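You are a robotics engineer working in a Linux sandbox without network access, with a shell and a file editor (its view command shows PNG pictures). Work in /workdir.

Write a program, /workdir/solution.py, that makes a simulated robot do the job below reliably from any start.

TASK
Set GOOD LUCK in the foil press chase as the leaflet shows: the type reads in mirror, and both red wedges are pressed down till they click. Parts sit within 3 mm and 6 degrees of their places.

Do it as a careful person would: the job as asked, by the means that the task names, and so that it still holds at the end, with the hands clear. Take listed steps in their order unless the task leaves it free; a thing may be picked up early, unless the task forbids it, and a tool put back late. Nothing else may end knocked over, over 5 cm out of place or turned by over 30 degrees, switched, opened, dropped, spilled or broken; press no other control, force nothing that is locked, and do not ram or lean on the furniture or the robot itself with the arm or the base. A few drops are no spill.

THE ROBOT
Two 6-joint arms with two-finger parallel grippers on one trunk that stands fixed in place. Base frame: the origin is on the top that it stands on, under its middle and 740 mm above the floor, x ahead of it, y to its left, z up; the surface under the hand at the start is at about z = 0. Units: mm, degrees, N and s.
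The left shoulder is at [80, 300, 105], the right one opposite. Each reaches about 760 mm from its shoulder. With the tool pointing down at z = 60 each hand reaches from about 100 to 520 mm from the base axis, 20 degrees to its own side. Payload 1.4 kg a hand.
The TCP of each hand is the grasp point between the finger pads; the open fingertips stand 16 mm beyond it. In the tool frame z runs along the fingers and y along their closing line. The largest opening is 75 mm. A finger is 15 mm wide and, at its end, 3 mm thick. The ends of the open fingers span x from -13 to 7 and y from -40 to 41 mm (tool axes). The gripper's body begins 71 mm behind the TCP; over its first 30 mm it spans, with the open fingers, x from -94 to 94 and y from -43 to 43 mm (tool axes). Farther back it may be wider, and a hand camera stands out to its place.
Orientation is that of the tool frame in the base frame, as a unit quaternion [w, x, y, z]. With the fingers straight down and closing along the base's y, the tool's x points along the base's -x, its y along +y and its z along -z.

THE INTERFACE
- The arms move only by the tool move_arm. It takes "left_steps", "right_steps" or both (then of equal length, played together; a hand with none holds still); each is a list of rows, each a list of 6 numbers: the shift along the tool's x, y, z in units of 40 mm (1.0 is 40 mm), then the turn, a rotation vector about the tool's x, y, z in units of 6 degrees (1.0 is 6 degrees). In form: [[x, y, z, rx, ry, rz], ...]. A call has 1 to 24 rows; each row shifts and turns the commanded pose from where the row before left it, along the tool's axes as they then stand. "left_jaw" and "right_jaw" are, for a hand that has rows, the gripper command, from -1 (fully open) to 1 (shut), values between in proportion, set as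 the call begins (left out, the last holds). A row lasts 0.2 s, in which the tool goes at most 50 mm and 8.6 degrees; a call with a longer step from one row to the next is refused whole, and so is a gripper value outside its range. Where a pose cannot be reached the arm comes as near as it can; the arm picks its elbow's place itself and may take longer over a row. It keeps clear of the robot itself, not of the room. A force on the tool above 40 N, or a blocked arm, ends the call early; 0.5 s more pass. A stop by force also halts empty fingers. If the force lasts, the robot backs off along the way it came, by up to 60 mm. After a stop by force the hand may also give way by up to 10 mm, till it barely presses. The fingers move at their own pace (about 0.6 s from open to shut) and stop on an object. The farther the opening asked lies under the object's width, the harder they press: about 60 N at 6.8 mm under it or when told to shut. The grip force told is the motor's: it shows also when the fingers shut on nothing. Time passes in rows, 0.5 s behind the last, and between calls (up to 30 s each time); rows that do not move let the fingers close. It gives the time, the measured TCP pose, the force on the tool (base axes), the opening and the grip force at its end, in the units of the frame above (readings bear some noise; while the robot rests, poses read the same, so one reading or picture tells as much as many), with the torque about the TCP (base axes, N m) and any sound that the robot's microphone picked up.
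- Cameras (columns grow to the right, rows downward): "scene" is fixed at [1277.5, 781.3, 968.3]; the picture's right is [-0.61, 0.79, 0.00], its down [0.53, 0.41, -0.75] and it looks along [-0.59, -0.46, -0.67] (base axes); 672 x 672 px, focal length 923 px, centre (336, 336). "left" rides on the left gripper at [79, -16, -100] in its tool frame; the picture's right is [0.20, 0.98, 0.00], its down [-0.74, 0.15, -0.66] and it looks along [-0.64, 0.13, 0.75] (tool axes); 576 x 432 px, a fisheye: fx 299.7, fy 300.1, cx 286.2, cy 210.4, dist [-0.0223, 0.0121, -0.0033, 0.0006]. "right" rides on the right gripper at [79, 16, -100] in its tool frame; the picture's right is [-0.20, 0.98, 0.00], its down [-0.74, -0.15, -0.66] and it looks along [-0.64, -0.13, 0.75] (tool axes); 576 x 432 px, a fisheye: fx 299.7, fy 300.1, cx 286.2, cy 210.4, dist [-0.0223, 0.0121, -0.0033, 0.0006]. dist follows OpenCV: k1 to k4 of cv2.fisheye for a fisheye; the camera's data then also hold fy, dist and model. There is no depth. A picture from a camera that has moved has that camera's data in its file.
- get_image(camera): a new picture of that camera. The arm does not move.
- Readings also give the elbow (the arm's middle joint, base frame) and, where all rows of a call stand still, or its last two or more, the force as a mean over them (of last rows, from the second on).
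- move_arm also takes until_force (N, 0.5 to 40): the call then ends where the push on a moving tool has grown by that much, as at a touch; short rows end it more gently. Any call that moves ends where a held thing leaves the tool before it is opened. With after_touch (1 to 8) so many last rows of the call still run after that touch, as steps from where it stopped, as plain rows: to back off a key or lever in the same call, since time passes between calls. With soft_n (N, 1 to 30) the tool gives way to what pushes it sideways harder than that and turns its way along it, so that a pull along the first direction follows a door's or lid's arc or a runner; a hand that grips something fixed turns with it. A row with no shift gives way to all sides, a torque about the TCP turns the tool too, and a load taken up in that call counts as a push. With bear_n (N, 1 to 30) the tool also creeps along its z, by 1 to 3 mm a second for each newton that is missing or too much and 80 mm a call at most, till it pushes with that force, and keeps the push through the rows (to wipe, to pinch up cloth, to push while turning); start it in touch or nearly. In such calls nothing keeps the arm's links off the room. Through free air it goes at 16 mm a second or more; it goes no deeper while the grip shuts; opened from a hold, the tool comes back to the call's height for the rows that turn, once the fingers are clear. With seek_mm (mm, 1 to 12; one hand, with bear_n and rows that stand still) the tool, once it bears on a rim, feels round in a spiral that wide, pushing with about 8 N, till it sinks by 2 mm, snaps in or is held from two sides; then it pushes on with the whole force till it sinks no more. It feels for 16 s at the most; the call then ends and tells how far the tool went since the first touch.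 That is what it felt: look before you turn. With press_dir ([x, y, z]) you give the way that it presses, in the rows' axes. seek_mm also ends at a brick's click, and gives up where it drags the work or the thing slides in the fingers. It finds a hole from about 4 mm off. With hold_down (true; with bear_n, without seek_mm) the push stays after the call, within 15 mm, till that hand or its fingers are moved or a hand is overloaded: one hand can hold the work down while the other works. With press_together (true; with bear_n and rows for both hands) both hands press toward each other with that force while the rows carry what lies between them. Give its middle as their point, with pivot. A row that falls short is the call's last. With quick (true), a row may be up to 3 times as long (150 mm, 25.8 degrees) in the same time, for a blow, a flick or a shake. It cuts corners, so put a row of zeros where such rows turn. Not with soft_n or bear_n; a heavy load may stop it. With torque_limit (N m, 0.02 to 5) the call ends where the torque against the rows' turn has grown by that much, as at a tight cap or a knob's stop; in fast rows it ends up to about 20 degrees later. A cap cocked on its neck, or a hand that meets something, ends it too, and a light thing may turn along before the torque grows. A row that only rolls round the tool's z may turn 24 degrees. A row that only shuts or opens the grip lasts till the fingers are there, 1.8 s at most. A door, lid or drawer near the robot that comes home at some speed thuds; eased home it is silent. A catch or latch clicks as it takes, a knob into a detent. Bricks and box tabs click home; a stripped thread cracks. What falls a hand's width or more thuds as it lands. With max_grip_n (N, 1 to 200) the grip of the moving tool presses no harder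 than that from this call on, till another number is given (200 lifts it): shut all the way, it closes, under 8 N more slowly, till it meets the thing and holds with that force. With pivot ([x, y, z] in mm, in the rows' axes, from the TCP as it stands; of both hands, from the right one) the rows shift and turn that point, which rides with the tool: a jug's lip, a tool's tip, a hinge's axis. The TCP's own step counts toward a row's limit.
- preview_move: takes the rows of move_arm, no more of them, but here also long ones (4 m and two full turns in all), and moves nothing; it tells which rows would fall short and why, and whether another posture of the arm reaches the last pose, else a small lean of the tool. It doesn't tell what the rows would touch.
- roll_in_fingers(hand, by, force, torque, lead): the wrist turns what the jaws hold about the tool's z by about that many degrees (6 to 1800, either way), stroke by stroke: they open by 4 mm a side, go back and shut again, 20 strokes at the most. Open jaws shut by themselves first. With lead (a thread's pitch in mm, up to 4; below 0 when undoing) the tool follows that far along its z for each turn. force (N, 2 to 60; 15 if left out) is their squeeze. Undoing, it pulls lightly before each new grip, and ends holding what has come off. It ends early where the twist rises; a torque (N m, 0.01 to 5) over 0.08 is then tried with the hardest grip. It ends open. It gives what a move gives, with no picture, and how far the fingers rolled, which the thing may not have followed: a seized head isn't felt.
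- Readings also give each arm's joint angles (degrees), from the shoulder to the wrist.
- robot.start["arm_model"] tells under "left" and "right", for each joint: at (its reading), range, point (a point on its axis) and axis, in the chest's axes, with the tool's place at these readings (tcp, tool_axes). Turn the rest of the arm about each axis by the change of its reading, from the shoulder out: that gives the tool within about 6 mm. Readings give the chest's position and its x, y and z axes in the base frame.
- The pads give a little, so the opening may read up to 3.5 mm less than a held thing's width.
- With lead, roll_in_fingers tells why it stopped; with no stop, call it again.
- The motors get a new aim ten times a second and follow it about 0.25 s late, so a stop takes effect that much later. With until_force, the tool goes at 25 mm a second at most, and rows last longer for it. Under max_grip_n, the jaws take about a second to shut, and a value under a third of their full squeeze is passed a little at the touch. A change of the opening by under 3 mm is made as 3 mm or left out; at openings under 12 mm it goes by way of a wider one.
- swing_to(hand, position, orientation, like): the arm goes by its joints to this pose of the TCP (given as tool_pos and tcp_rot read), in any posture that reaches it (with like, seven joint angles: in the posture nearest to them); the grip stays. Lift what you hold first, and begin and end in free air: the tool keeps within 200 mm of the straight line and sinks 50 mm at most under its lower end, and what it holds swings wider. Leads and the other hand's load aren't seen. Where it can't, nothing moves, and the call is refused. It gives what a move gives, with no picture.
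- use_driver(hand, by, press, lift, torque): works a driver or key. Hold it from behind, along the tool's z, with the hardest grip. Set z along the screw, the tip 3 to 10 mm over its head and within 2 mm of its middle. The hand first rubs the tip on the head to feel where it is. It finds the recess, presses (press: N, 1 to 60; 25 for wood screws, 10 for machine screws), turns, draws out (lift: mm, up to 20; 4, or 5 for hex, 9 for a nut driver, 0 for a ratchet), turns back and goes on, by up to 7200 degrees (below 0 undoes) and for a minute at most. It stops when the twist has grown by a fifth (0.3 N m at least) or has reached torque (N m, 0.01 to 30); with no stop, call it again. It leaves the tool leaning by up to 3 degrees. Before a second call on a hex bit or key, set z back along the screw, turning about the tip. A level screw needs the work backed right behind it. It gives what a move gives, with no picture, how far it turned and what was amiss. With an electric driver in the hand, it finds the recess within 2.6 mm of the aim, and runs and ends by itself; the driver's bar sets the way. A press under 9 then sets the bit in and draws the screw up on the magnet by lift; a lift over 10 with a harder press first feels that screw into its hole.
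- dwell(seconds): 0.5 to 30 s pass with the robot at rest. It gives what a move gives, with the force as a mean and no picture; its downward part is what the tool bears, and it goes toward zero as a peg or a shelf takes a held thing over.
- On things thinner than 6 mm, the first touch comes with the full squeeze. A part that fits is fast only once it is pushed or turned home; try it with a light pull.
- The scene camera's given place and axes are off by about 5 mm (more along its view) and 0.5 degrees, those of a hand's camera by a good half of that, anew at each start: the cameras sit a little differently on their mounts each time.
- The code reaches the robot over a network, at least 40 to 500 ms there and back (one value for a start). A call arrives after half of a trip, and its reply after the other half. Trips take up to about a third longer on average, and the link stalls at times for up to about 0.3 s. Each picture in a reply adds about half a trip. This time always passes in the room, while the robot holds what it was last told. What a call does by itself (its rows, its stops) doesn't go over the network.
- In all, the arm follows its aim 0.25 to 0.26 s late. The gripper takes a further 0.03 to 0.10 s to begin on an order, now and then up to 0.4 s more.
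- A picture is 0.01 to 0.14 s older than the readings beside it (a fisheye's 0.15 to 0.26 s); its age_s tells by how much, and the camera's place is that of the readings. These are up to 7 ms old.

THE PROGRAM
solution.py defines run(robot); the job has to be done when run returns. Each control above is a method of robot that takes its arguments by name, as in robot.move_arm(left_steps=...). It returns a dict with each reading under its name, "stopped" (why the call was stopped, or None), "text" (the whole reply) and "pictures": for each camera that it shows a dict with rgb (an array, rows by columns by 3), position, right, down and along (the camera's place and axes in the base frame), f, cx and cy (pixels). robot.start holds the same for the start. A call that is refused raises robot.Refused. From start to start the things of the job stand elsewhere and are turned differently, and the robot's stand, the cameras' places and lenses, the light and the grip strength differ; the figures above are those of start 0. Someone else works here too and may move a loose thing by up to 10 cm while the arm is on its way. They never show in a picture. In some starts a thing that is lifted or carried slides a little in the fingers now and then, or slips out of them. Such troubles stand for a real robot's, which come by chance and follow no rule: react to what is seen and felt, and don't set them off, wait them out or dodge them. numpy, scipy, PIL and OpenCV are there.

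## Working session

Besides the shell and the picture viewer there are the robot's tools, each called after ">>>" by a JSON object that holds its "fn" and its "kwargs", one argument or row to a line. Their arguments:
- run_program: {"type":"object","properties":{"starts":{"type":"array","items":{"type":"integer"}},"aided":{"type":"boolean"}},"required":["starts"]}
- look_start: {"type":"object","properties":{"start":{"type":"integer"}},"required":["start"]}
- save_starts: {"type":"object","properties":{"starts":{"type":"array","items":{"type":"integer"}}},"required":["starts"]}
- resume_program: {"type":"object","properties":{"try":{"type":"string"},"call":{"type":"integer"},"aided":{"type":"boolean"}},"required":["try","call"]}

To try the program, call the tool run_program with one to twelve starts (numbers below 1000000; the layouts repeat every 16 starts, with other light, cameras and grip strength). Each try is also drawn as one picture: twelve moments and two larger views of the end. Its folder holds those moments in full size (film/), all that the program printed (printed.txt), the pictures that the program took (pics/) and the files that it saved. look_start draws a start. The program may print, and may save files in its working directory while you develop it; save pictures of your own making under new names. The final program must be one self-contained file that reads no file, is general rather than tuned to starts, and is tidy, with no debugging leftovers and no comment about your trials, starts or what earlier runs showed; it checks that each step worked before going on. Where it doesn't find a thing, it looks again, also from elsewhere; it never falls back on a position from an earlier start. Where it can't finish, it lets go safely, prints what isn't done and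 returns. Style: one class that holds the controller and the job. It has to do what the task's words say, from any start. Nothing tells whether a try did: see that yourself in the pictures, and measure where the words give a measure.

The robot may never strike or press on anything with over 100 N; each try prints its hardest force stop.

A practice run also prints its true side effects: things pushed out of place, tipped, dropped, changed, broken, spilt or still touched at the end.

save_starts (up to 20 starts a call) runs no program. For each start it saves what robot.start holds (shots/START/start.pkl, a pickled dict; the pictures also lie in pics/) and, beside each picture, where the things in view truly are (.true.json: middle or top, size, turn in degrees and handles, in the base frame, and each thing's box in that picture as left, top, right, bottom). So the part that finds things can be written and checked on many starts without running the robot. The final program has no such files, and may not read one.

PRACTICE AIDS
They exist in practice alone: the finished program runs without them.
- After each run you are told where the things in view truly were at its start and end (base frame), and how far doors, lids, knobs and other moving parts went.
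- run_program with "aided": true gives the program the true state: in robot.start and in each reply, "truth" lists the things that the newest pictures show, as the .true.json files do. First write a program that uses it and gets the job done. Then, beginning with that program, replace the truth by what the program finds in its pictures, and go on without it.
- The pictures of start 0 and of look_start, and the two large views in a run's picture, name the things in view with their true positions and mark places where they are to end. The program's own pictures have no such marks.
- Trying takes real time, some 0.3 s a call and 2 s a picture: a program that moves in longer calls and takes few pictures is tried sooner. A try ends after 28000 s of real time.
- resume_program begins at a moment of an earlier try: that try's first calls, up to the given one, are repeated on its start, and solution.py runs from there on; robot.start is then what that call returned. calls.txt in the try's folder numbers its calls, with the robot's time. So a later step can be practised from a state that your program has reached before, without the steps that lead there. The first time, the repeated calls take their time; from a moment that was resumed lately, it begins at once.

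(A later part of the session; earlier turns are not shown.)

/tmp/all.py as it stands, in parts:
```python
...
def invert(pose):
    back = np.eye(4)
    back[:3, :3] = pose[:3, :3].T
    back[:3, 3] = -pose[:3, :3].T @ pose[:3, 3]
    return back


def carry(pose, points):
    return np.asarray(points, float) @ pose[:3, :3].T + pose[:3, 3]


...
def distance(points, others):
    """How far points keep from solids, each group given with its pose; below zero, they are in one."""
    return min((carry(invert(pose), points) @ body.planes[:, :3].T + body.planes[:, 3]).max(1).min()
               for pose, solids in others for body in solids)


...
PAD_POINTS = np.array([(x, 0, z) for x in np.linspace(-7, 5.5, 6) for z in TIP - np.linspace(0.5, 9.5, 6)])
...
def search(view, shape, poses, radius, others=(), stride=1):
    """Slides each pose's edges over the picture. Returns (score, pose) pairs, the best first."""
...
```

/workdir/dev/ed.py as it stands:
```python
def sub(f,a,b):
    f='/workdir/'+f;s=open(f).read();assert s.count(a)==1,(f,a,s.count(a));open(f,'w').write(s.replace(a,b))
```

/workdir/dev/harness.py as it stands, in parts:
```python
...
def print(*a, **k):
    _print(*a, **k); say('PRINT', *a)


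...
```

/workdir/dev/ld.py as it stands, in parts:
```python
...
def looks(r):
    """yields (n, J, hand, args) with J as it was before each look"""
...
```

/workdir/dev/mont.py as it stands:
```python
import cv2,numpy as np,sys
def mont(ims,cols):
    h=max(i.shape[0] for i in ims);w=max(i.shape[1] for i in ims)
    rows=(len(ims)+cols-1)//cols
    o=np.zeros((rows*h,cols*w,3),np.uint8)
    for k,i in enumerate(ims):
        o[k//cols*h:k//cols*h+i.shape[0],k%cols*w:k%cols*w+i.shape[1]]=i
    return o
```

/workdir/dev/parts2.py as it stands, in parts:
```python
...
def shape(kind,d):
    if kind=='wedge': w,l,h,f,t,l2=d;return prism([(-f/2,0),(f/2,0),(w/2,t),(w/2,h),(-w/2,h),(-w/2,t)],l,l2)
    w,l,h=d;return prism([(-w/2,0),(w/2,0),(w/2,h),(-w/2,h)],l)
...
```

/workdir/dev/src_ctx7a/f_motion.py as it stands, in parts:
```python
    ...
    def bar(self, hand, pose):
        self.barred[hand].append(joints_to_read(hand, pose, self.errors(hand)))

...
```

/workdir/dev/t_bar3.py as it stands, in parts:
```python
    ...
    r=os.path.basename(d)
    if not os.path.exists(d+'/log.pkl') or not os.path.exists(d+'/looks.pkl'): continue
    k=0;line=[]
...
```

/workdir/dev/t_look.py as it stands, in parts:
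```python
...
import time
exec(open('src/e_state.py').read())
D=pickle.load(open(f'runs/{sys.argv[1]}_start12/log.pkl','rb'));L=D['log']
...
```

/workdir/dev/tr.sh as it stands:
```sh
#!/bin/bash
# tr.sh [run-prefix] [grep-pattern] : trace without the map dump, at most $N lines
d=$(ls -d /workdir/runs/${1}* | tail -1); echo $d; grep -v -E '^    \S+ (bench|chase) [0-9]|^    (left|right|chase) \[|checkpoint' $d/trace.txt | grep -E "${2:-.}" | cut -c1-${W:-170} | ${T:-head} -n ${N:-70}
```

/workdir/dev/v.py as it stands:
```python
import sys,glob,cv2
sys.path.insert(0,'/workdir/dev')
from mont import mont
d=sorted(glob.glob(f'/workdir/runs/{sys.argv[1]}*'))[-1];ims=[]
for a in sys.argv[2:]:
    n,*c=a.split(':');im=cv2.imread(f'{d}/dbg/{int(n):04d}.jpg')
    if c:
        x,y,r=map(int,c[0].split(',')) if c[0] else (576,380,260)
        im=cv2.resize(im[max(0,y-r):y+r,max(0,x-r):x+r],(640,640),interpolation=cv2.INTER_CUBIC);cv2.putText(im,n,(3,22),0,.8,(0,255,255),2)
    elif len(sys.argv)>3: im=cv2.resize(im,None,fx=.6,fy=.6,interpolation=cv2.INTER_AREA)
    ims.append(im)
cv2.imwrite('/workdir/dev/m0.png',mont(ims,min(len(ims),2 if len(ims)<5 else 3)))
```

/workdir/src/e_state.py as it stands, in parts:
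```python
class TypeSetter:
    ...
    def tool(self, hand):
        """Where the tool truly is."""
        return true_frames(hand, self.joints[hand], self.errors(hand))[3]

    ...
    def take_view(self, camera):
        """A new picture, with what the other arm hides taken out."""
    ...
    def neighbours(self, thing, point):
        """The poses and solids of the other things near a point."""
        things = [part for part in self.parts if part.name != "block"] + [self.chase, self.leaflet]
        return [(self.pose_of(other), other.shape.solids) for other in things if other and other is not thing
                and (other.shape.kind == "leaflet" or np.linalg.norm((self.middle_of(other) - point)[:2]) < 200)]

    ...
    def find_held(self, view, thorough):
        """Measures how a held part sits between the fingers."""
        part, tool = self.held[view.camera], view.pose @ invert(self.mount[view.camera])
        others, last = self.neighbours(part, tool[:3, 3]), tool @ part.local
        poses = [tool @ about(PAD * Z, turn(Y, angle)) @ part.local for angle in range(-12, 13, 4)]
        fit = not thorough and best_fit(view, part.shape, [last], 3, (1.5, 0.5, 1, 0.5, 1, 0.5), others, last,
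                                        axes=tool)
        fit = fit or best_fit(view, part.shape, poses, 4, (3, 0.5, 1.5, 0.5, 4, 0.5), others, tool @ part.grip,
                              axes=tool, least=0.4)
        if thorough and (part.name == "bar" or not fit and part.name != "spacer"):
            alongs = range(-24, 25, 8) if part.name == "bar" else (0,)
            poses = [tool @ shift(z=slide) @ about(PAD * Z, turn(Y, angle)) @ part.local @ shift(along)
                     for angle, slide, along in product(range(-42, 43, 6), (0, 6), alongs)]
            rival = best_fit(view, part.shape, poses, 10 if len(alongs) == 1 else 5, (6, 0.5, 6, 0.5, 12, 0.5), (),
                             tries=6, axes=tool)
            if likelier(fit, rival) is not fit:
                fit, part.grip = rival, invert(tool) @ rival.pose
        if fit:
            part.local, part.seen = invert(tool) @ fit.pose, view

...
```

```bash
cd /workdir; for d in runs/053*/; do echo $d; grep -E 'TRIAL|raised|Error|!!' $d/trace.txt | sed -E 's/TRIAL //; s/  +/ /g; s/\.0([],])/\1/g; s/ (err|read|true)//g; s/[][(),]//g' | cut -c1-130 | head -20; done
```

```text
runs/053_start102/
G -0.4 0.7 2.4  3.4 -0.6 -0.1 travel 3.8 up -0.5 285 -200 6 19
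A -0.4 0.7 2.4  0.7 -0.6 -0.  travel 3.9 up -0.6 285 -200 6 19
F -0.4 0.7 2.4  0.6 -0.4 0.3 travel 3.7 up -0.0 285 -200 6 20
F -2.2 -1. -1.2  6.6 -1.2 3.2 travel 9.3 up 1.8 285 -200 6 25
A -2.2 -1. -1.2  0.3 -0.7 0.7 travel 3.3 up 0.1 285 -200 6 21
G -2.2 -1. -1.2  0.7 -1.1 0.3 travel 3.9 up -0.4 285 -200 6 20
F  1.8 -0.9 -0.9  3.3 -0.6 0.5 travel 3.8 up -0.2 285 -200 6 20
G  1.8 -0.9 -0.9 4.1 1.1 8.9 travel 5.9 up 5.5 287 -197 7 27
A  1.8 -0.9 -0.9  2.1 -0.1 9.1 travel 3.7 up 6.8 286 -200 10 26
F -0.7 1.3 -1.4  1.8 -1.2 2.1 travel 2.8 up 1.1 285 -200 6 18
G -0.7 1.3 -1.4  2.4 -1.1 1.5 travel 3.2 up 0.2 285 -200 6 18
A -0.7 1.3 -1.4 -3.1 5.3 7.  travel 3.1 up 5.7 292 -194 10 27
F  0.6 -0.9 -2.3  0.7 -1. -0.5 travel 3.0 up -0.9 285 -200 6 17
G  0.6 -0.9 -2.3  1.7 -1.1 -0.5 travel 3.1 up -0.7 285 -200 6 17
A  0.6 -0.9 -2.3  1.1 -0.9 -1.  travel 2.6 up -1.3 285 -200 6 17
runs/053_start109/
G -0.4 -0.2 1.7 -2.1 0.3 2.1 travel 2.6 up 2.9 450 165 6 21
F -0.4 -0.2 1.7 -1. 0.4 -2.2 travel 2.5 up -1.0 450 165 6 18
A -0.4 -0.2 1.7 -1.3 0.9 -1.6 travel 2.5 up -1.0 450 165 6 19
A -1.9 -1.2 0.3  0.5 -0.3 0.1 travel 2.5 up 0.7 450 165 6 21
G -1.9 -1.2 0.3 -0.9 0.4 -2.  travel 3.2 up -1.8 450 165 6 16
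F -1.9 -1.2 0.3 0.2 3.8 6.1 travel 5.2 up 6.7 451 161 16 26
A  2. -1. -0.5 11.7 -1.3 1.5 travel 14.9 up 0.7 450 165 6 25
F  2. -1. -0.5 9.5 2.9 3.1 travel 7.3 up 3.6 444 163 8 27
G  2. -1. -0.5 4.2 2.5 3.4 travel 2.5 up 3.9 444 162 9 27
A -1.6 -1.2 -1.2 3.8 0.7 1.4 travel 1.9 up 2.1 444 164 6 27
F -1.6 -1.2 -1.2 5.8 2.1 2.  travel 4.1 up 2.8 444 162 7 27
G -1.6 -1.2 -1.2 2.8 3.3 3.4 travel 1.9 up 4.8 444 161 6 27
G 1.1 1.1 2.2 -1.6 2. 0.7 travel 1.9 up 1.7 450 165 6 22
F 1.1 1.1 2.2 -2.2 1.2 -0.4 travel 2.2 up 0.5 450 165 6 21
A 1.1 1.1 2.2 -2. 1.8 -0.5 travel 1.9 up 0.6 450 165 6 20
runs/053_start131/
A -0. -0.2 0.   3.1 -0. -1.7 travel 4.4 up -0.6 343 -223 6 18
G -0. -0.2 0.   3.2 0.1 -2.1 travel 4.9 up -1.1 342 -223 6 17
F -0. -0.2 0.   2.6 0.2 -2.1 travel 4.5 up -0.9 343 -223 6 17
F -1.2 0.2 -0.6 0.1 0.4 1.9 travel 4.4 up 2.5 340 -220 6 26
A -1.2 0.2 -0.6 -0.4 1. 2.1 travel 6.9 up 3.0 338 -218 6 27
G -1.2 0.2 -0.6  2.9 -0.1 -1.7 travel 4.0 up -1.6 343 -223 6 17
G  1.1 -0.8 -2.4  3.6 0.2 -1.6 travel 4.4 up -1.2 343 -223 7 17
F  1.1 -0.8 -2.4  3.2 0.3 -1.  travel 4.4 up -1.1 343 -223 6 18
A  1.1 -0.8 -2.4  3.7 -0.4 0.1 travel 4.4 up -0.0 343 -223 6 19
A -1.2 0.4 0.5  2.8 0.2 -0.8 travel 4.8 up -0.8 342 -223 6 18
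G -1.2 0.4 0.5  2.7 0.2 -1.1 travel 4.4 up -0.4 343 -223 6 19
F -1.2 0.4 0.5  2.1 -0.1 -0.8 travel 4.6 up -0.0 343 -223 6 19
A 0.1 0.2 0.5  2.9 0.1 -0.8 travel 4.5 up -0.7 343 -223 6 17
G 0.1 0.2 0.5  2.6 0.3 -1.3 travel 4.6 up -0.6 343 -223 6 18
F 0.1 0.2 0.5  3.1 -0.3 -1.2 travel 4.7 up -0.9 343 -223 6 17
runs/053_start138/
A  0.1 -0.4 2.3  4.1 -1.7 -0.4 travel 4.5 up 0.1 285 0 6 19
F  0.1 -0.4 2.3  2.6 -1.5 -1.6 travel 4.6 up -0.7 285 0 6 18
G  0.1 -0.4 2.3  3.1 -1.6 -1.2 travel 4.5 up -0.6 285 0 6 19
F -1. 0.6 -0.2  3.1 -1.5 -1.5 travel 4.6 up -1.6 285 0 6 16
A -1. 0.6 -0.2  3.6 -1.4 -1.2 travel 4.5 up -1.7 285 0 6 16
G -1. 0.6 -0.2  3.2 -1.3 -1.6 travel 4.2 up -1.9 285 0 6 16
G  1.8 -1.2 2.2  0.8 -1.8 -2.4 travel 4.4 up -2.2 285 0 6 16
A  1.8 -1.2 2.2 13.1 1.7 3.7 travel 10.2 up 2.0 286 -6 6 27
F  0. -0.9 -2.1  3.5 -1.7 -0.2 travel 4.6 up -0.2 285 0 6 18
A  0. -0.9 -2.1 3.3 1.2 7.9 travel 5.3 up 8.1 287 1 16 26
G  0. -0.9 -2.1  2.9 -2.7 0.5 travel 4.4 up 0.4 285 0 6 19
F -1. -1.2 0.1  3.2 -2.1 -0.2 travel 4.4 up -0.1 285 0 6 17
A -1. -1.2 0.1  2.8 -1.9 -0.6 travel 4.6 up -1.1 285 0 6 16
G -1. -1.2 0.1  2.9 -1.4 0.3 travel 4.3 up 0.4 285 0 6 16
G  2.1 -0.9 1.1  2.9 -2.2 0.2 travel 4.3 up 0.5 285 0 6 19
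A  2.1 -0.9 1.1  2.7 -1.7 -0.3 travel 4.2 up -0.2 285 0 6 19
F  2.1 -0.9 1.1  2.8 -1.8 -1.  travel 4.9 up -0.7 285 0 6 17
G -0.4 -0. -1.2  2.2 -1.9 -0.2 travel 4.4 up -0.5 285 0 6 18
A -0.4 -0. -1.2  2.8 -1.5 -0.3 travel 4.8 up -0.9 285 0 6 17
F -0.4 -0. -1.2  2.7 -1.5 -0.8 travel 4.6 up -1.0 285 0 6 17
runs/053_start173/
G -0. 1. -0.7  1. 0.9 -0.7 travel 2.8 up 0.6 450 165 6 23
A -0. 1. -0.7  1.2 1.3 -0.8 travel 2.8 up 0.0 450 165 6 18
F -0. 1. -0.7  1.7 1.5 -1.4 travel 2.7 up -0.5 450 165 6 18
G -1.5 -0. -2.   1.1 0.6 -1.6 travel 2.8 up -1.4 450 165 6 17
A -1.5 -0. -2.  3.2 2. 2.9 travel 5.0 up 3.9 450 164 6 27
F -1.5 -0. -2.   0.5 -0.2 -0.8 travel 2.3 up -0.3 450 165 6 19
F  1.3 -1.3 -0.3 1.2 0.5 3.4 travel 12.1 up 4.2 460 163 6 28
G  1.3 -1.3 -0.3  1.5 0.5 -0.2 travel 2.5 up 1.0 450 165 6 24
A  1.3 -1.3 -0.3 2.1 1.5 0.2 travel 9.1 up 3.2 457 164 6 34
F -1.1 -0.1 2.2 -1. 0.6 2.5 travel 11.4 up 5.6 462 163 6 31
G -1.1 -0.1 2.2 1.1 1. 1.1 travel 2.7 up 1.7 450 165 6 23
A -1.1 -0.1 2.2 3.1 1.4 6.5 travel 1.9 up 7.4 444 164 6 27
F  0.5 0.2 -1.7  1.3 0.2 -1.2 travel 2.5 up -0.3 450 165 6 17
G  0.5 0.2 -1.7  0.8 0.8 -2.9 travel 3.2 up -2.1 450 165 6 16
A  0.5 0.2 -1.7 7.8 0.3 1.4 travel 6.1 up 2.8 445 162 15 26
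runs/053_start96/
60 ! set_down raised no room to put it down
A  0.6 -0.2 0.8 2.4 0.7 4.2 travel 2.3 up 4.2 450 165 11 24
G  0.6 -0.2 0.8 1.8 0.7 4.2 travel 3.7 up 4.7 450 165 11 25
F  0.6 -0.2 0.8  0.7 -0.8 4.7 travel 2.9 up 4.8 450 165 12 24
G -0.8 0.1 2.4 0.6 0.9 4.4 travel 3.0 up 5.0 451 165 10 25
F -0.8 0.1 2.4  0.3 -0.3 4.8 travel 6.2 up 4.8 454 165 9 27
A -0.8 0.1 2.4 1. 0.4 4.7 travel 3.1 up 5.2 450 165 11 25
F 2. 1.1 1.3 1.6 0.6 4.7 travel 3.9 up 4.5 450 165 11 24
G 2. 1.1 1.3 1.4 1.2 4.1 travel 3.7 up 5.0 450 165 11 25
A 2. 1.1 1.3 1.4 1.5 5.8 travel 11.8 up 5.0 459 164 9 27
F -0.4 -0.5 -0.7 0.6 0.4 4.3 travel 2.8 up 4.6 450 165 11 24
G -0.4 -0.5 -0.7 1.4 0.6 5.  travel 3.3 up 5.0 450 165 12 23
A -0.4 -0.5 -0.7 1.6 0.3 4.4 travel 2.9 up 4.7 450 165 12 24
A -0.1 -1.3 0.2 1.1 0.4 4.3 travel 3.0 up 4.6 450 165 13 23
G -0.1 -1.3 0.2  1.2 -0.2 4.3 travel 3.2 up 4.5 450 165 12 23
F -0.1 -1.3 0.2 0.7 0.1 4.1 travel 3.3 up 4.5 450 165 12 23
```

```bash
cd /workdir && N=45 W=170 dev/tr.sh 053_start96 'grip|set_down|held|stage|look|drag' | tail -n 36; n=$(grep -B3 -m1 TRIAL runs/053_start96/trace.txt | grep -oE '\[[0-9]+\]' | tail -1); echo $n; ls runs/053_start96/pics | grep png | sed -n 20,34p | tr '\n' ' '
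```

```text
  [21] look left [708.7 283.4  56.9]h161 - - bar   0.1s
  [23] look left [737.9 284.6  19.4]h161 - - bar   0.1s
  [26] look left [737.7 281.9  17. ]h162 - -    0.0s
  [28] look left [737.6 280.8  17.2]h162 - -    0.1s
[29] < grip True cpu 0.4
  [34] look left [647.9 266.3  50.7]h161 - - bar   0.2s
[34] 53s > drag <bar>
[34] 53s > grip <bar> <left nip [55. -0. 18.] z [-0.64  0.   -0.77] skew -4 stroke [-67. -20.   0.]>
  [36] look left [666.3 269.   59.5]h163 - - E bar   0.2s
  [38] look left [688.7 265.5  19.4]h163 - - bar   0.1s
  [40] look left [688.4 263.1  17.3]h163 - - bar   0.1s
  [42] look left [688.8 262.4  18.9]h163 - - bar   0.1s
[43] < grip True cpu 0.5
  [48] look left [604.4 246.3  51. ]h163 - - bar   0.2s
[48] 70s > grip <bar> <left lean 25 seats False n 2 skew 0 goal [380. 350.]>
  [50] look left [614.7 247.2  55. ]h164 - - E bar   0.2s
  [52] look left [615.4 246.8  17.6]h164 - - bar   0.1s
  [56] look left [617.2 246.4  17.7]h164 - - bar   0.1s
[57] < grip True cpu 0.5
[58] 83s > set_down <bar> [380. 350.   0.]h-90
    held bar True [-14.8   3.5  26.    0.   31.9   0.1] WIDE
  [60] look left [384.  280.   52.6]h-90 - - L spacer wedge bar^   0.8s
[60] ! set_down raised no room to put it down
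[61] 87s > set_down <bar> [380. 350.   0.]h-120 11
    held bar True [-0.5  0.2  0.7  0.  -0.2  0.1] 
  [64] look left [320.  243.5  63.2]h-119 C - spacer bar^   0.4s
  [70] look left [327.6 245.3  69.7]h-119 C - spacer NEW [('spacer', 3, 362, 245)]  0.4s
[70] 99s > grip <bar> <left lean 5 seats True n 1 skew 0 goal [446. 163.]>
  [72] look left [382.8 347.8  61.2]h-120 - - L  GONE ['bar'] 0.9s
[72] < grip False cpu 1.0
  [75] look left [364.  301.1  90.8]h-135 C - E NEW [('block', 0, 347, 257)] GONE ['wedge', 'spacer'] 0.4s
  [77] look left [352.  377.9  89.6]h-120 - - L NEW [('block', 0, 286, 567)]  0.4s
  [79] look left [359.5 300.9  91.1]h-90 C - L wedge T spacer NEW [('wedge', 3, 351, 259), ('bar', 0, 364, 315)] GONE ['block'] 0.9s
[79] 116s > grip <bar> <left lean -0 seats True n 1 skew 0 goal [446. 163.]>
  [82] look left [364.8 315.9  55.9]h-121 C - L bar NEW [('wedge', 3, 349, 257)] GONE ['wedge'] 0.9s
  [84] look left [365.1 315.8  18.5]h-122 - - bar   0.1s
[99]
047_left.png 049_left.png 052_left.png 059_left.png 062_left.png 064_left.png 069_left.png 074_left.png 078_left.png 086_left.png 088_left.png 092_left.png 095_left.png 097_left.png 101_left.png 
```

```bash
cd /workdir && python dev/v.py 053_start96 56 60 64 70 84 90; N=100 W=170 dev/tr.sh 053_start96 'grip|held|stage|look' | tail -n 60 | head -n 24; N=30 dev/tr.sh 049_start176 'held bar'
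```

```text
[85] < grip True cpu 1.1
    held bar True [-1.2  0.1 -5.8  0.1  6.1 -0. ] WIDE
  [88] look left [447.6 164.5  60. ]h-180 C - G D L C bar^ NEW [('wedge', 1, 344, 263)] GONE ['wedge'] 1.0s
    [89] stage bar at [-0.9 -2.7 17.  -7.9  3.9  0.6] F [-1.2  0.7 -1.6] open 17.7
    held bar True [ 1.9 -0.2 -0.1 -0.  -1.1  0.2] 
  [90] look left [444.9 164.6  34.1]h180 C - bar^   0.1s
    [93] stage bar at [-2.1 -2.9 12.6 -7.9  4.3  0.6] F [ 0.8 -0.2 -1.4] open 17.7
    [94] stage bar at [ 2.3  0.5  9.8 -8.7  4.4  0.8] F [-2.2 -0.7 -0.6] open 17.7
    [95] stage bar at [ 2.7 -1.6  8.  -8.5  1.1  1.8] F [ 8.  -2.9 -3. ] open 17.7
    [96] stage bar at [ 2.6  1.3  7.7 -8.3  1.2 -0.1] F [ 0.7 -2.  -0.1] open 17.7
    [97] stage bar at [ 1.  -0.1  5.1 -0.3  0.5 -0. ] F [-0.8  0.4 -0.7] open 17.7
    [98] stage bar at [ 2.4  0.7  4.2 -0.   0.3 -0.1] F [-3.   0.2  4.2] open 17.7
    [99] stage bar at [ 0.1 -0.7  4.2 -0.   0.8  0.2] F [ 1.4 -0.3  2.7] open 17.7
    held bar True [ 0.1 -0.2 -0.4  0.   0.3  0.1] 
  [102] look left [448.8 164.6  56. ]h-180 C - G D L C bar^ wedge   0.8s
    [103] stage bar at [-1.1 -3.9 22.6 -7.7  6.   1.1] F [-0.9  1.  -1.3] open 17.7
    held bar True [ 0.  -0.2 -0.1 -0.   0.1  0.2] 
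  [104] look left [445.3 166.6  39.6]h-180 C - bar^   0.1s
    [107] stage bar at [-3.1 -2.2 15.8 -7.7  6.7  0.7] F [ 1.8 -1.5 -1.8] open 17.7
    [108] stage bar at [ 0.3  0.6 12.  -8.8  7.4  0.5] F [-4.6 -0.4 -1.3] open 17.7
    [109] stage bar at [ 0.1  0.2  8.5 -5.   6.9  0.3] F [-3.3 -0.5 -0.8] open 17.7
    [110] stage bar at [-0.1 -1.   6.3 -5.   3.3  1. ] F [ 0.7 -1.4 -1.2] open 17.7
    [111] stage bar at [-0.   1.7  6.  -4.7  2.4 -0.7] F [ 0.2 -2.  -0.2] open 17.7
    [112] stage bar at [-0.6 -0.4  4.8 -0.7  1.2  0.3] F [-1.2  0.3  0.9] open 17.7
/workdir/runs/049_start176
    held bar True [-19.4   4.1  30.5   0.   31.9   0.2] WIDE
    held bar True [-0.9 -0.3  0.7 -0.1 -0.2 -0. ] 
    held bar True [-1.3 -0.1  1.  -0.1  0.1  0.3] 
    held bar True [-1.3 -0.1  1.2 -0.1 -0.1  0.3] 
```

View /workdir/dev/m0.png

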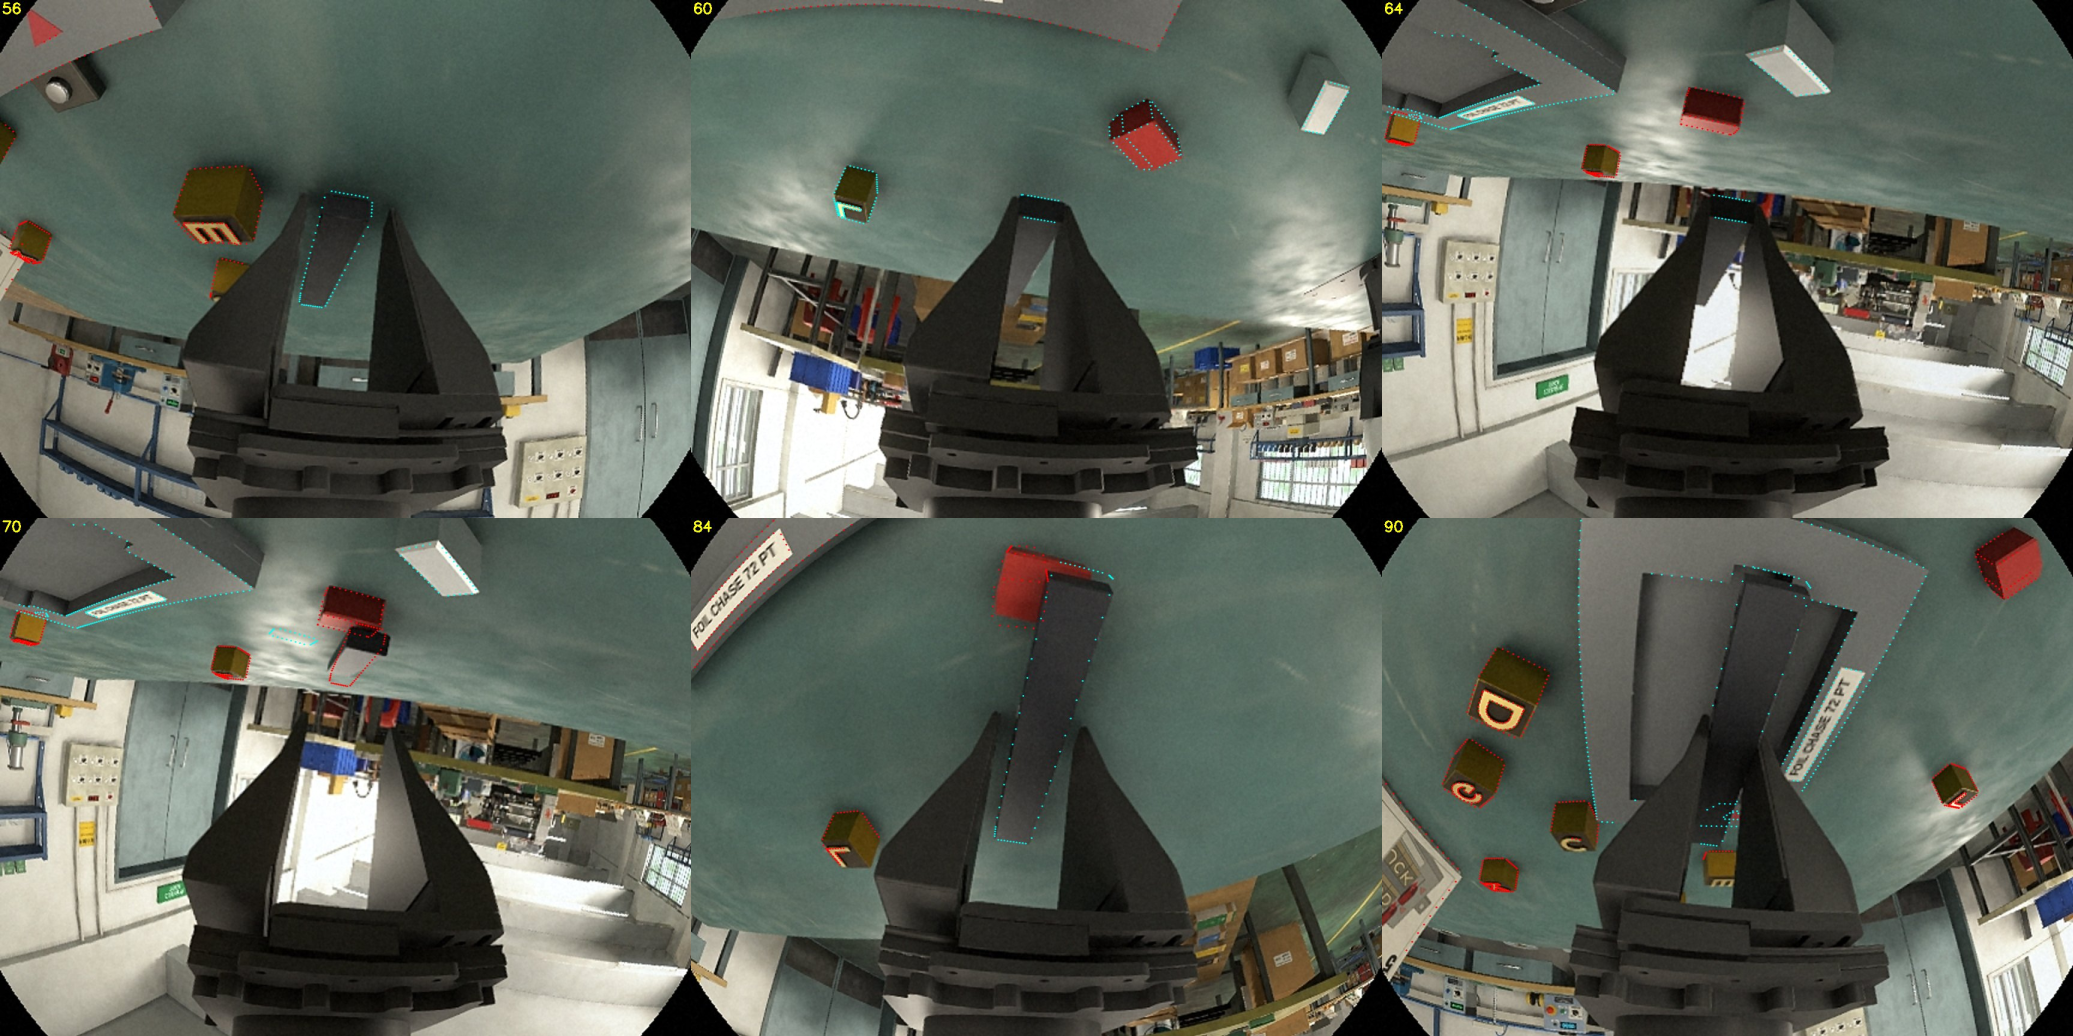

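```bash
cd /workdir && sed -n '/^def visible_edges/,$p' src/d_vision.py; grep -n -A8 'def likelier' src/d_vision*.py; grep -h -E 'held bar.*WIDE' runs/0[34]*/trace.txt runs/05*/trace.txt | wc -l; grep -E 'held bar.*WIDE' runs/04*/trace.txt | cut -c6-120 | head -30
```

```text
def visible_edges(view, shape, pose, others=()):
    """The edge samples that the view shows: points, pixels, normals in the picture, channels."""
    rows = shape.edges if is_upright(pose) else getattr(shape, "toppled", shape.edges)
    points, ways, left, right, outline, crease = rows.transpose(1, 0, 2)
    eye = carry(invert(pose), view.pose[:3, 3])
    sight = unit(eye - points)
    on_left, on_right = (left * sight).sum(1), (right * sight).sum(1)
    both = np.minimum(on_left, on_right) > 0.1
    single = on_left * on_right < 0
    channels = crease * both[:, None] + outline * (single * np.sign(on_left))[:, None]
    if shape.kind == "spacer":           # its top is bright unless it mirrors the gripper; its sides barely show
        top = 1.0 * (left @ pose[2, :3] > 0.7) - (right @ pose[2, :3] > 0.7)
        channels = np.where(((top != 0) & (both | ~is_shaded(view, pose, shape)))[:, None], top[:, None] * LIGHT,
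                            channels * is_shaded(view, pose, shape))
    shown = channels.any(1)
    if shape.kind == "chase":
        shown &= ~is_hidden(eye, points, shape.solids, -0.05)
    for other_pose, solids in list(others) + ([] if shape.kind == "fingers" else view.blockers):
        back = invert(other_pose)
        shown &= ~is_hidden(carry(back, view.pose[:3, 3]), carry(back @ pose, points), solids, 0.7)
    pixels = pixels_of(view, pose, points)
    shown &= sample(view.clear, pixels[None], cv2.INTER_NEAREST)[0] > 0
    along = unit(pixels_of(view, pose, points + 0.3 * ways) - pixels)[shown]
    return Record(points=points[shown], pixels=pixels[shown], normals=along[:, ::-1] * [1, -1],
                  channels=channels[shown], either=np.abs(channels[shown, 0]) == ANY[0],
                  share=shown.sum() / max(1, channels.any(1).sum()))


def contrast(edges, across):
    """How well colour steps (edge, ..., colour) across the edges agree with their channels."""
    step = np.einsum("e...c,ec->e...", across, edges.channels.astype(np.float32))
    step[edges.either] = np.sqrt(np.square(across[edges.either]).mean(-1))
    return step


def search(view, shape, poses, radius, others=(), stride=1):
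    """Slides each pose's edges over the picture. Returns (score, pose) pairs, the best first."""
    if not hasattr(view, "slope"):
        smooth = cv2.GaussianBlur(view.image, (0, 0), 1.0)
        view.slope = [cv2.Sobel(smooth, -1, *order) / 4 * view.clear[..., None] for order in ((1, 0), (0, 1))]
    steps = np.arange(-(radius // stride), radius // stride + 1) * stride
    offsets = np.stack(np.meshgrid(steps, steps), -1).reshape(-1, 2)
    found = []
    for pose in poses:
        edges = visible_edges(view, shape, pose, others)
        if len(edges.points) < 8:
            continue
        spots = edges.pixels[:, None] + offsets
        by_x, by_y = (sample(slope, spots, cv2.INTER_LINEAR) for slope in view.slope)
        x, y = edges.normals.T[..., None, None].astype(np.float32)
        step, skew = contrast(edges, by_x * x + by_y * y), contrast(edges, by_x * y - by_y * x) ** 2
        votes = (step * np.abs(step) - skew * edges.either[:, None]) / (step ** 2 + skew + 25)
        scores = votes.sum(0) / (len(step) + 10)
        middle = carry(pose, shape.middle)
        pixel = pixels_of(view, pose, shape.middle) + offsets[scores.argmax()]
        if shape.kind == "fingers" or middle[2] > 14 and shape.kind != "chase" or view.pose[2, 3] < 80:
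            eye = view.pose[:3, 3]
            moved = eye + view.pose[:3, :3] @ sight_lines(view, pixel) * np.linalg.norm(middle - eye)
        else:
            moved = ground_point(view, pixel, middle[2])
        found.append((scores.max(), shift(*moved - middle) @ pose))
    return sorted(found, key=lambda hit: -hit[0])


def find_edges(view, edges, reach):
    """Looks across each edge sample for its step. Returns the offsets and whether there is one."""
    steps = np.arange(-reach - 1, reach + 1.01, 0.5)
    along = edges.normals[:, ::-1] * [-1, 1]
    spots = (edges.pixels[:, None, None] + edges.normals[:, None, None] * steps[:, None, None]
             + along[:, None, None] * np.array([-1.5, -0.5, 0.5, 1.5])[:, None])
    profile = sample(view.image, spots).mean(2)
    rise = contrast(edges, profile[:, 2:] - profile[:, :-2])
    before, here, after = rise[:, :-2], rise[:, 1:-1], rise[:, 2:]
    worth = here * np.exp(-(steps[2:-2] / reach) ** 2) * (here >= np.maximum(before, after))
    best = np.arange(len(rise)), worth.argmax(1)
    fine = (before - after)[best] / (2 * (before - 2 * here + after)[best] - 1e-9)
    offsets = steps[2:-2][best[1]] + 0.5 * fine.clip(-1, 1)
    inside = sample(view.clear, (edges.pixels + edges.normals * offsets[:, None])[None], cv2.INTER_NEAREST)[0] > 0
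    return offsets, (worth.max(1) > 3) & inside


def refine(view, shape, pose, spread, prior=None, axes=np.eye(4), others=(), reaches=(4, 3, 2, 2)):
    """Fits a pose to the picture's edges. It may leave the prior by about `spread`: three shifts
    along the given axes and three turns round them, through the shape's middle."""
    prior = pose if prior is None else prior
    pivot = shift(*carry(prior, shape.middle) - axes[:3, 3]) @ axes
    back = invert(pivot) @ prior
    state = untwist(invert(pivot) @ pose @ invert(back))
    firmness = np.diag(1 / np.square(spread))
    for reach in reaches:
        edges = visible_edges(view, shape, pose, others)
        if len(edges.points) < 8:
            return None
        offsets, seen = find_edges(view, edges, reach)

        def misses(at):
            return ((pixels_of(view, pivot @ twist(at) @ back, edges.points) - edges.pixels)
                    * edges.normals).sum(1) - offsets

        for _ in range(3):
            miss, jacobian = slopes(misses, state)
            weights = seen / (1 + (miss / (reach / 5)) ** 2) / 0.7 ** 2
            normal = jacobian.T @ (jacobian * weights[:, None]) + firmness
            state = state - np.linalg.solve(normal, jacobian.T @ (weights * miss) + firmness @ state)
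        pose = pivot @ twist(state) @ back
    agree = seen & (np.abs(misses(state)) < 0.7)
    return Record(pose=pose, covariance=np.linalg.inv(normal), quality=agree.mean(), count=agree.sum(),
                  share=edges.share)

src/d_vision2.py:112:def likelier(fit, rival):
src/d_vision2.py-113-    """A fit, unless its rival is plainly better."""
src/d_vision2.py-114-    return rival if rival and (not fit or rival.worth > fit.worth + 0.15) else fit
src/d_vision2.py-115-
src/d_vision2.py-116-
src/d_vision2.py-117-def reads_as(view, name, pose):
src/d_vision2.py-118-    """Whether the block at this pose bears this letter, this way up."""
src/d_vision2.py-119-    score, best, angle = max((*match_letters(view, pose @ turn(Z, angle), 1.6)[0][:2], angle)
src/d_vision2.py-120-                             for angle in (0, 90, 180, 270))
13
042_start144/trace.txt:    held bar True [-21.4   5.8  38.   -0.2  34.3  -0.2] WIDE
049_start176/trace.txt:    held bar True [-19.4   4.1  30.5   0.   31.9   0.2] WIDE
```

```bash
cd /workdir && grep -n -A22 'def best_fit' src/d_vision2.py; cat > dev/t_held3.py <<'EOF'
import re
# every held-bar fit that went WIDE: the first fit against its rival
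out=[]
_lk=likelier
def likelier(fit,rival):
    f=lambda x: x and f'q {x.quality:.2f} n {x.count} share {x.share:.2f} score {x.score:.2f} worth {x.worth:.2f}'
    out.append((f(fit),f(rival))); return _lk(fit,rival)
def say(*a,**k): pass
for tr in sorted(glob.glob('/workdir/runs/0[3-5]*/trace.txt')):
    L=open(tr).read().split('\n');d=tr.split('/')[-2]
    for i,l in enumerate(L):
        if re.search('held bar.*WIDE',l) and os.path.exists(tr[:-9]+'looks.pkl'):
            n=int(re.search(r'\[(\d+)\]',L[i+1])[1])
            try:
              for m,J,hand,a in looks(d):
                if m==n:
                    v=J.take_view(hand);out.clear();J.find_held(v,True);print(d,n,l[18:-4],'|',*out[-1],sep='  ')
                    break
            except Exception as e: print(d,n,'ERR',repr(e)[:60])
EOF
W=220 dev/py dev/t_held3.py
```

```text
96:def best_fit(view, shape, poses, slack, spread, others, prior=None, tries=3, axes=np.eye(4), least=0.45, test=bool):
97-    """Searches within `slack` mm of the poses, and fits the most promising ones. None if none fits."""
98-    radius = int(np.clip(slack / pixel_size(view, carry(poses[0], shape.middle)), 2, 70))
99-    fits = []
100-    for _, pose in search(view, shape, poses, radius, others, stride=1 + (radius > 14))[:tries]:
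101-        fit = refine(view, shape, pose, spread, prior, axes, others,
102-                     reaches=(7, 5, 3, 2, 2) if radius > 30 else (3, 2, 2))
103-        if fit and test(fit):
104-            fit.score = max([score for score, _ in search(view, shape, [fit.pose], 0, others)], default=0)
105-            fit.worth = fit.score + fit.quality
106-            fits.append(fit)
107-    fit = max(fits, key=lambda fit: fit.worth, default=None)
108-    least *= 0.7 if shape.kind == "spacer" and is_shaded(view, poses[0], shape) else 1
109-    return fit if fit and fit.quality > 0.5 and fit.score > least else None
110-
111-
112-def likelier(fit, rival):
113-    """A fit, unless its rival is plainly better."""
114-    return rival if rival and (not fit or rival.worth > fit.worth + 0.15) else fit
115-
116-
117-def reads_as(view, name, pose):
118-    """Whether the block at this pose bears this letter, this way up."""
035_start65 106 ERR FileNotFoundError(2, 'No such file or directory')
042_start144 49 ERR FileNotFoundError(2, 'No such file or directory')
049_start176  61  [-19.4   4.1  30.5   0.   31.9   0.2]   |  None  q 0.72 n 28 share 0.63 score 0.67 worth 1.39
052_start135  47  [-1.5  0.6  5.4 -0.2  0.1  0.4]   |  q 0.74 n 29 share 0.63 score 0.73 worth 1.48  q 0.90 n 36 share 0.65 score 0.74 worth 1.64
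052_start173  152  [-0.4  0.3  0.3  0.2  4.4  0.1]   |  q 0.70 n 30 share 0.69 score 0.60 worth 1.29  q 0.81 n 35 share 0.69 score 0.66 worth 1.47
052_start173  192  [-17.6   3.9  -4.8  -0.  -24.4  -0.1]   |  None  q 0.59 n 26 share 0.71 score 0.46 worth 1.05
052_start173  205  [19.8 -3.2  5.2  0.   7.3  0. ]   |  None  q 0.62 n 26 share 0.68 score 0.50 worth 1.12
052_start96  55  [-9.2  3.8 14.9 -0.2  1.5 -0.4]   |  None  q 0.76 n 22 share 0.47 score 0.48 worth 1.24
053_start102  249  [  0.4  -0.2   1.5   0.2 -14.1   0.1]   |  q 0.85 n 29 share 0.55 score 0.63 worth 1.48  q 0.94 n 31 share 0.53 score 0.72 worth 1.66
053_start109  225  [-1.8 -0.1 -0.1  0.6  7.6  1.5]   |  q 0.64 n 27 share 0.68 score 0.42 worth 1.07  q 0.73 n 30 share 0.66 score 0.50 worth 1.23
053_start173  213  [ 0.7  2.   6.1 -0.2  6.  -0.2]   |  q 0.63 n 27 share 0.69 score 0.50 worth 1.13  q 0.73 n 32 share 0.71 score 0.57 worth 1.30
053_start96  60  [-14.8   3.5  26.    0.   31.9   0.1]   |  q 0.79 n 22 share 0.45 score 0.49 worth 1.28  q 1.00 n 23 share 0.37 score 0.64 worth 1.64
053_start96  88  [-1.2  0.1 -5.8  0.1  6.1 -0. ]   |  q 0.68 n 27 share 0.65 score 0.67 worth 1.34  q 0.82 n 33 share 0.65 score 0.69 worth 1.51
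```

```bash
cd /workdir && grep -E 'held .*WIDE' runs/0[2-4]*/trace.txt | cut -c6-120 | sed 's/trace.txt: *held//' | head -40; sed -n '/^def distance/,/^def place_of/p' src/c_shapes.py
```

```text
020_start61/ bar True [ 5.5  0.2 -1.5 -0.  -3.9  0.1] WIDE
020_start61/ wedge True [-2.4  0.6  4.3 -0.  -2.4  0. ] WIDE
030_start65/ G True [ 5.4  0.   5.4 -0.3  4.  -0.1] WIDE
035_start65/ bar True [-10.8   1.7  -9.9  -0.1 -38.9   0. ] WIDE
035_start72/ U True [-2.8 -0.7  7.   0.   8.3 -0.1] WIDE
040_start112/ O True [ 0.1  1.   6.   0.1 11.5  0.1] WIDE
040_start120/ wedge True [ 7.2 -0.   6.  -0.2 24.3  0.1] WIDE
042_start141/ C True [-7.4  0.2  8.1  0.   6.6  0.1] WIDE
042_start144/ bar True [-21.4   5.8  38.   -0.2  34.3  -0.2] WIDE
049_start176/ bar True [-19.4   4.1  30.5   0.   31.9   0.2] WIDE
def distance(points, others):
    """How far points keep from solids, each group given with its pose; below zero, they are in one."""
    return min((carry(invert(pose), points) @ body.planes[:, :3].T + body.planes[:, 3]).max(1).min()
               for pose, solids in others for body in solids)


def place_of(shape, pose):
```

```bash
cd /workdir && cat > /tmp/e2.py <<'EOF'
exec(open('/workdir/dev/ed.py').read())
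sub('src/e_state.py','''        others, last = self.neighbours(part, tool[:3, 3]), tool @ part.local
        poses =''','''        others, last = self.neighbours(part, tool[:3, 3]), tool @ part.local

        def is_between_pads(fit):
            local = invert(tool) @ fit.pose
            return abs(carry(local, part.shape.middle)[1]) < 2.5 and distance(PAD_POINTS, [(local, part.shape.solids)]) < 0

        poses =''')
sub('src/e_state.py','''            return abs(carry(local, part.shape.middle)[1]) < 2.5 and distance(PAD_POINTS, [(local, part.shape.solids)]) < 0
''','''            return (abs(carry(local, part.shape.middle)[1]) < 2.5
                    and distance(PAD_POINTS, [(local, part.shape.solids)]) < 0)
''')
sub('src/e_state.py','tries=6, axes=tool)','tries=6, axes=tool, test=is_between_pads)')
EOF
python /tmp/e2.py; sed -i "s/re.search('held bar.\*WIDE',l)/re.search('held .*WIDE',l)/; s/print(d,n,l\[18:-4\],'|',\*out\[-1\],sep='  ')/p=J.held[hand];print(d,n,l[9:-4],'|',out and out[-1][1],untwist(about(-PAD*Z,p.local@invert(g))).round(1))/; s/v=J.take_view(hand);/g=J.held[hand].grip;v=J.take_view(hand);/; s/J.find_held(v,True)/_held(J,v,True)/" dev/t_held3.py; W=220 dev/py dev/t_held3.py
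```

```text
030_start65 143 ERR FileNotFoundError(2, 'No such file or directory')
035_start65 106 ERR FileNotFoundError(2, 'No such file or directory')
035_start72 692 ERR FileNotFoundError(2, 'No such file or directory')
040_start112 275 ERR FileNotFoundError(2, 'No such file or directory')
040_start120 383 ERR FileNotFoundError(2, 'No such file or directory')
042_start141 325 ERR FileNotFoundError(2, 'No such file or directory')
042_start144 49 ERR FileNotFoundError(2, 'No such file or directory')
049_start176 61 bar True [-19.4   4.1  30.5   0.   31.9   0.2]  | None [-0.  0. -0.  0.  0.  0.]
052_start135 47 bar True [-1.5  0.6  5.4 -0.2  0.1  0.4]  | q 0.90 n 36 share 0.65 score 0.74 worth 1.64 [-1.5  0.6  5.4 -0.2  0.1  0.4]
052_start173 152 bar True [-0.4  0.3  0.3  0.2  4.4  0.1]  | q 0.81 n 35 share 0.69 score 0.66 worth 1.47 [-0.4  0.3  0.3  0.2  4.4  0.1]
052_start173 192 bar True [-17.6   3.9  -4.8  -0.  -24.4  -0.1]  | None [-0.7 -0.1 -0.1  0.   4.8  0. ]
052_start173 205 bar True [19.8 -3.2  5.2  0.   7.3  0. ]  | q 0.62 n 26 share 0.68 score 0.50 worth 1.12 [19.8 -3.2  5.2  0.   7.3  0. ]
052_start96 55 bar True [-9.2  3.8 14.9 -0.2  1.5 -0.4]  | None [-0.  0. -0.  0.  0.  0.]
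053_start102 249 bar True [  0.4  -0.2   1.5   0.2 -14.1   0.1]  | q 0.94 n 31 share 0.53 score 0.72 worth 1.66 [  0.4  -0.2   1.5   0.2 -14.1   0.1]
053_start109 225 bar True [-1.8 -0.1 -0.1  0.6  7.6  1.5]  | q 0.73 n 30 share 0.66 score 0.50 worth 1.23 [-1.8 -0.1 -0.1  0.6  7.6  1.5]
053_start173 213 bar True [ 0.7  2.   6.1 -0.2  6.  -0.2]  | q 0.73 n 32 share 0.71 score 0.57 worth 1.30 [ 0.7  2.   6.1 -0.2  6.  -0.2]
053_start96 60 bar True [-14.8   3.5  26.    0.   31.9   0.1]  | None [-0.4 -0.7 -1.4 -0.1  3.5 -0.1]
053_start96 88 bar True [-1.2  0.1 -5.8  0.1  6.1 -0. ]  | q 0.82 n 33 share 0.65 score 0.69 worth 1.51 [-1.2  0.1 -5.8  0.1  6.1 -0. ]
```

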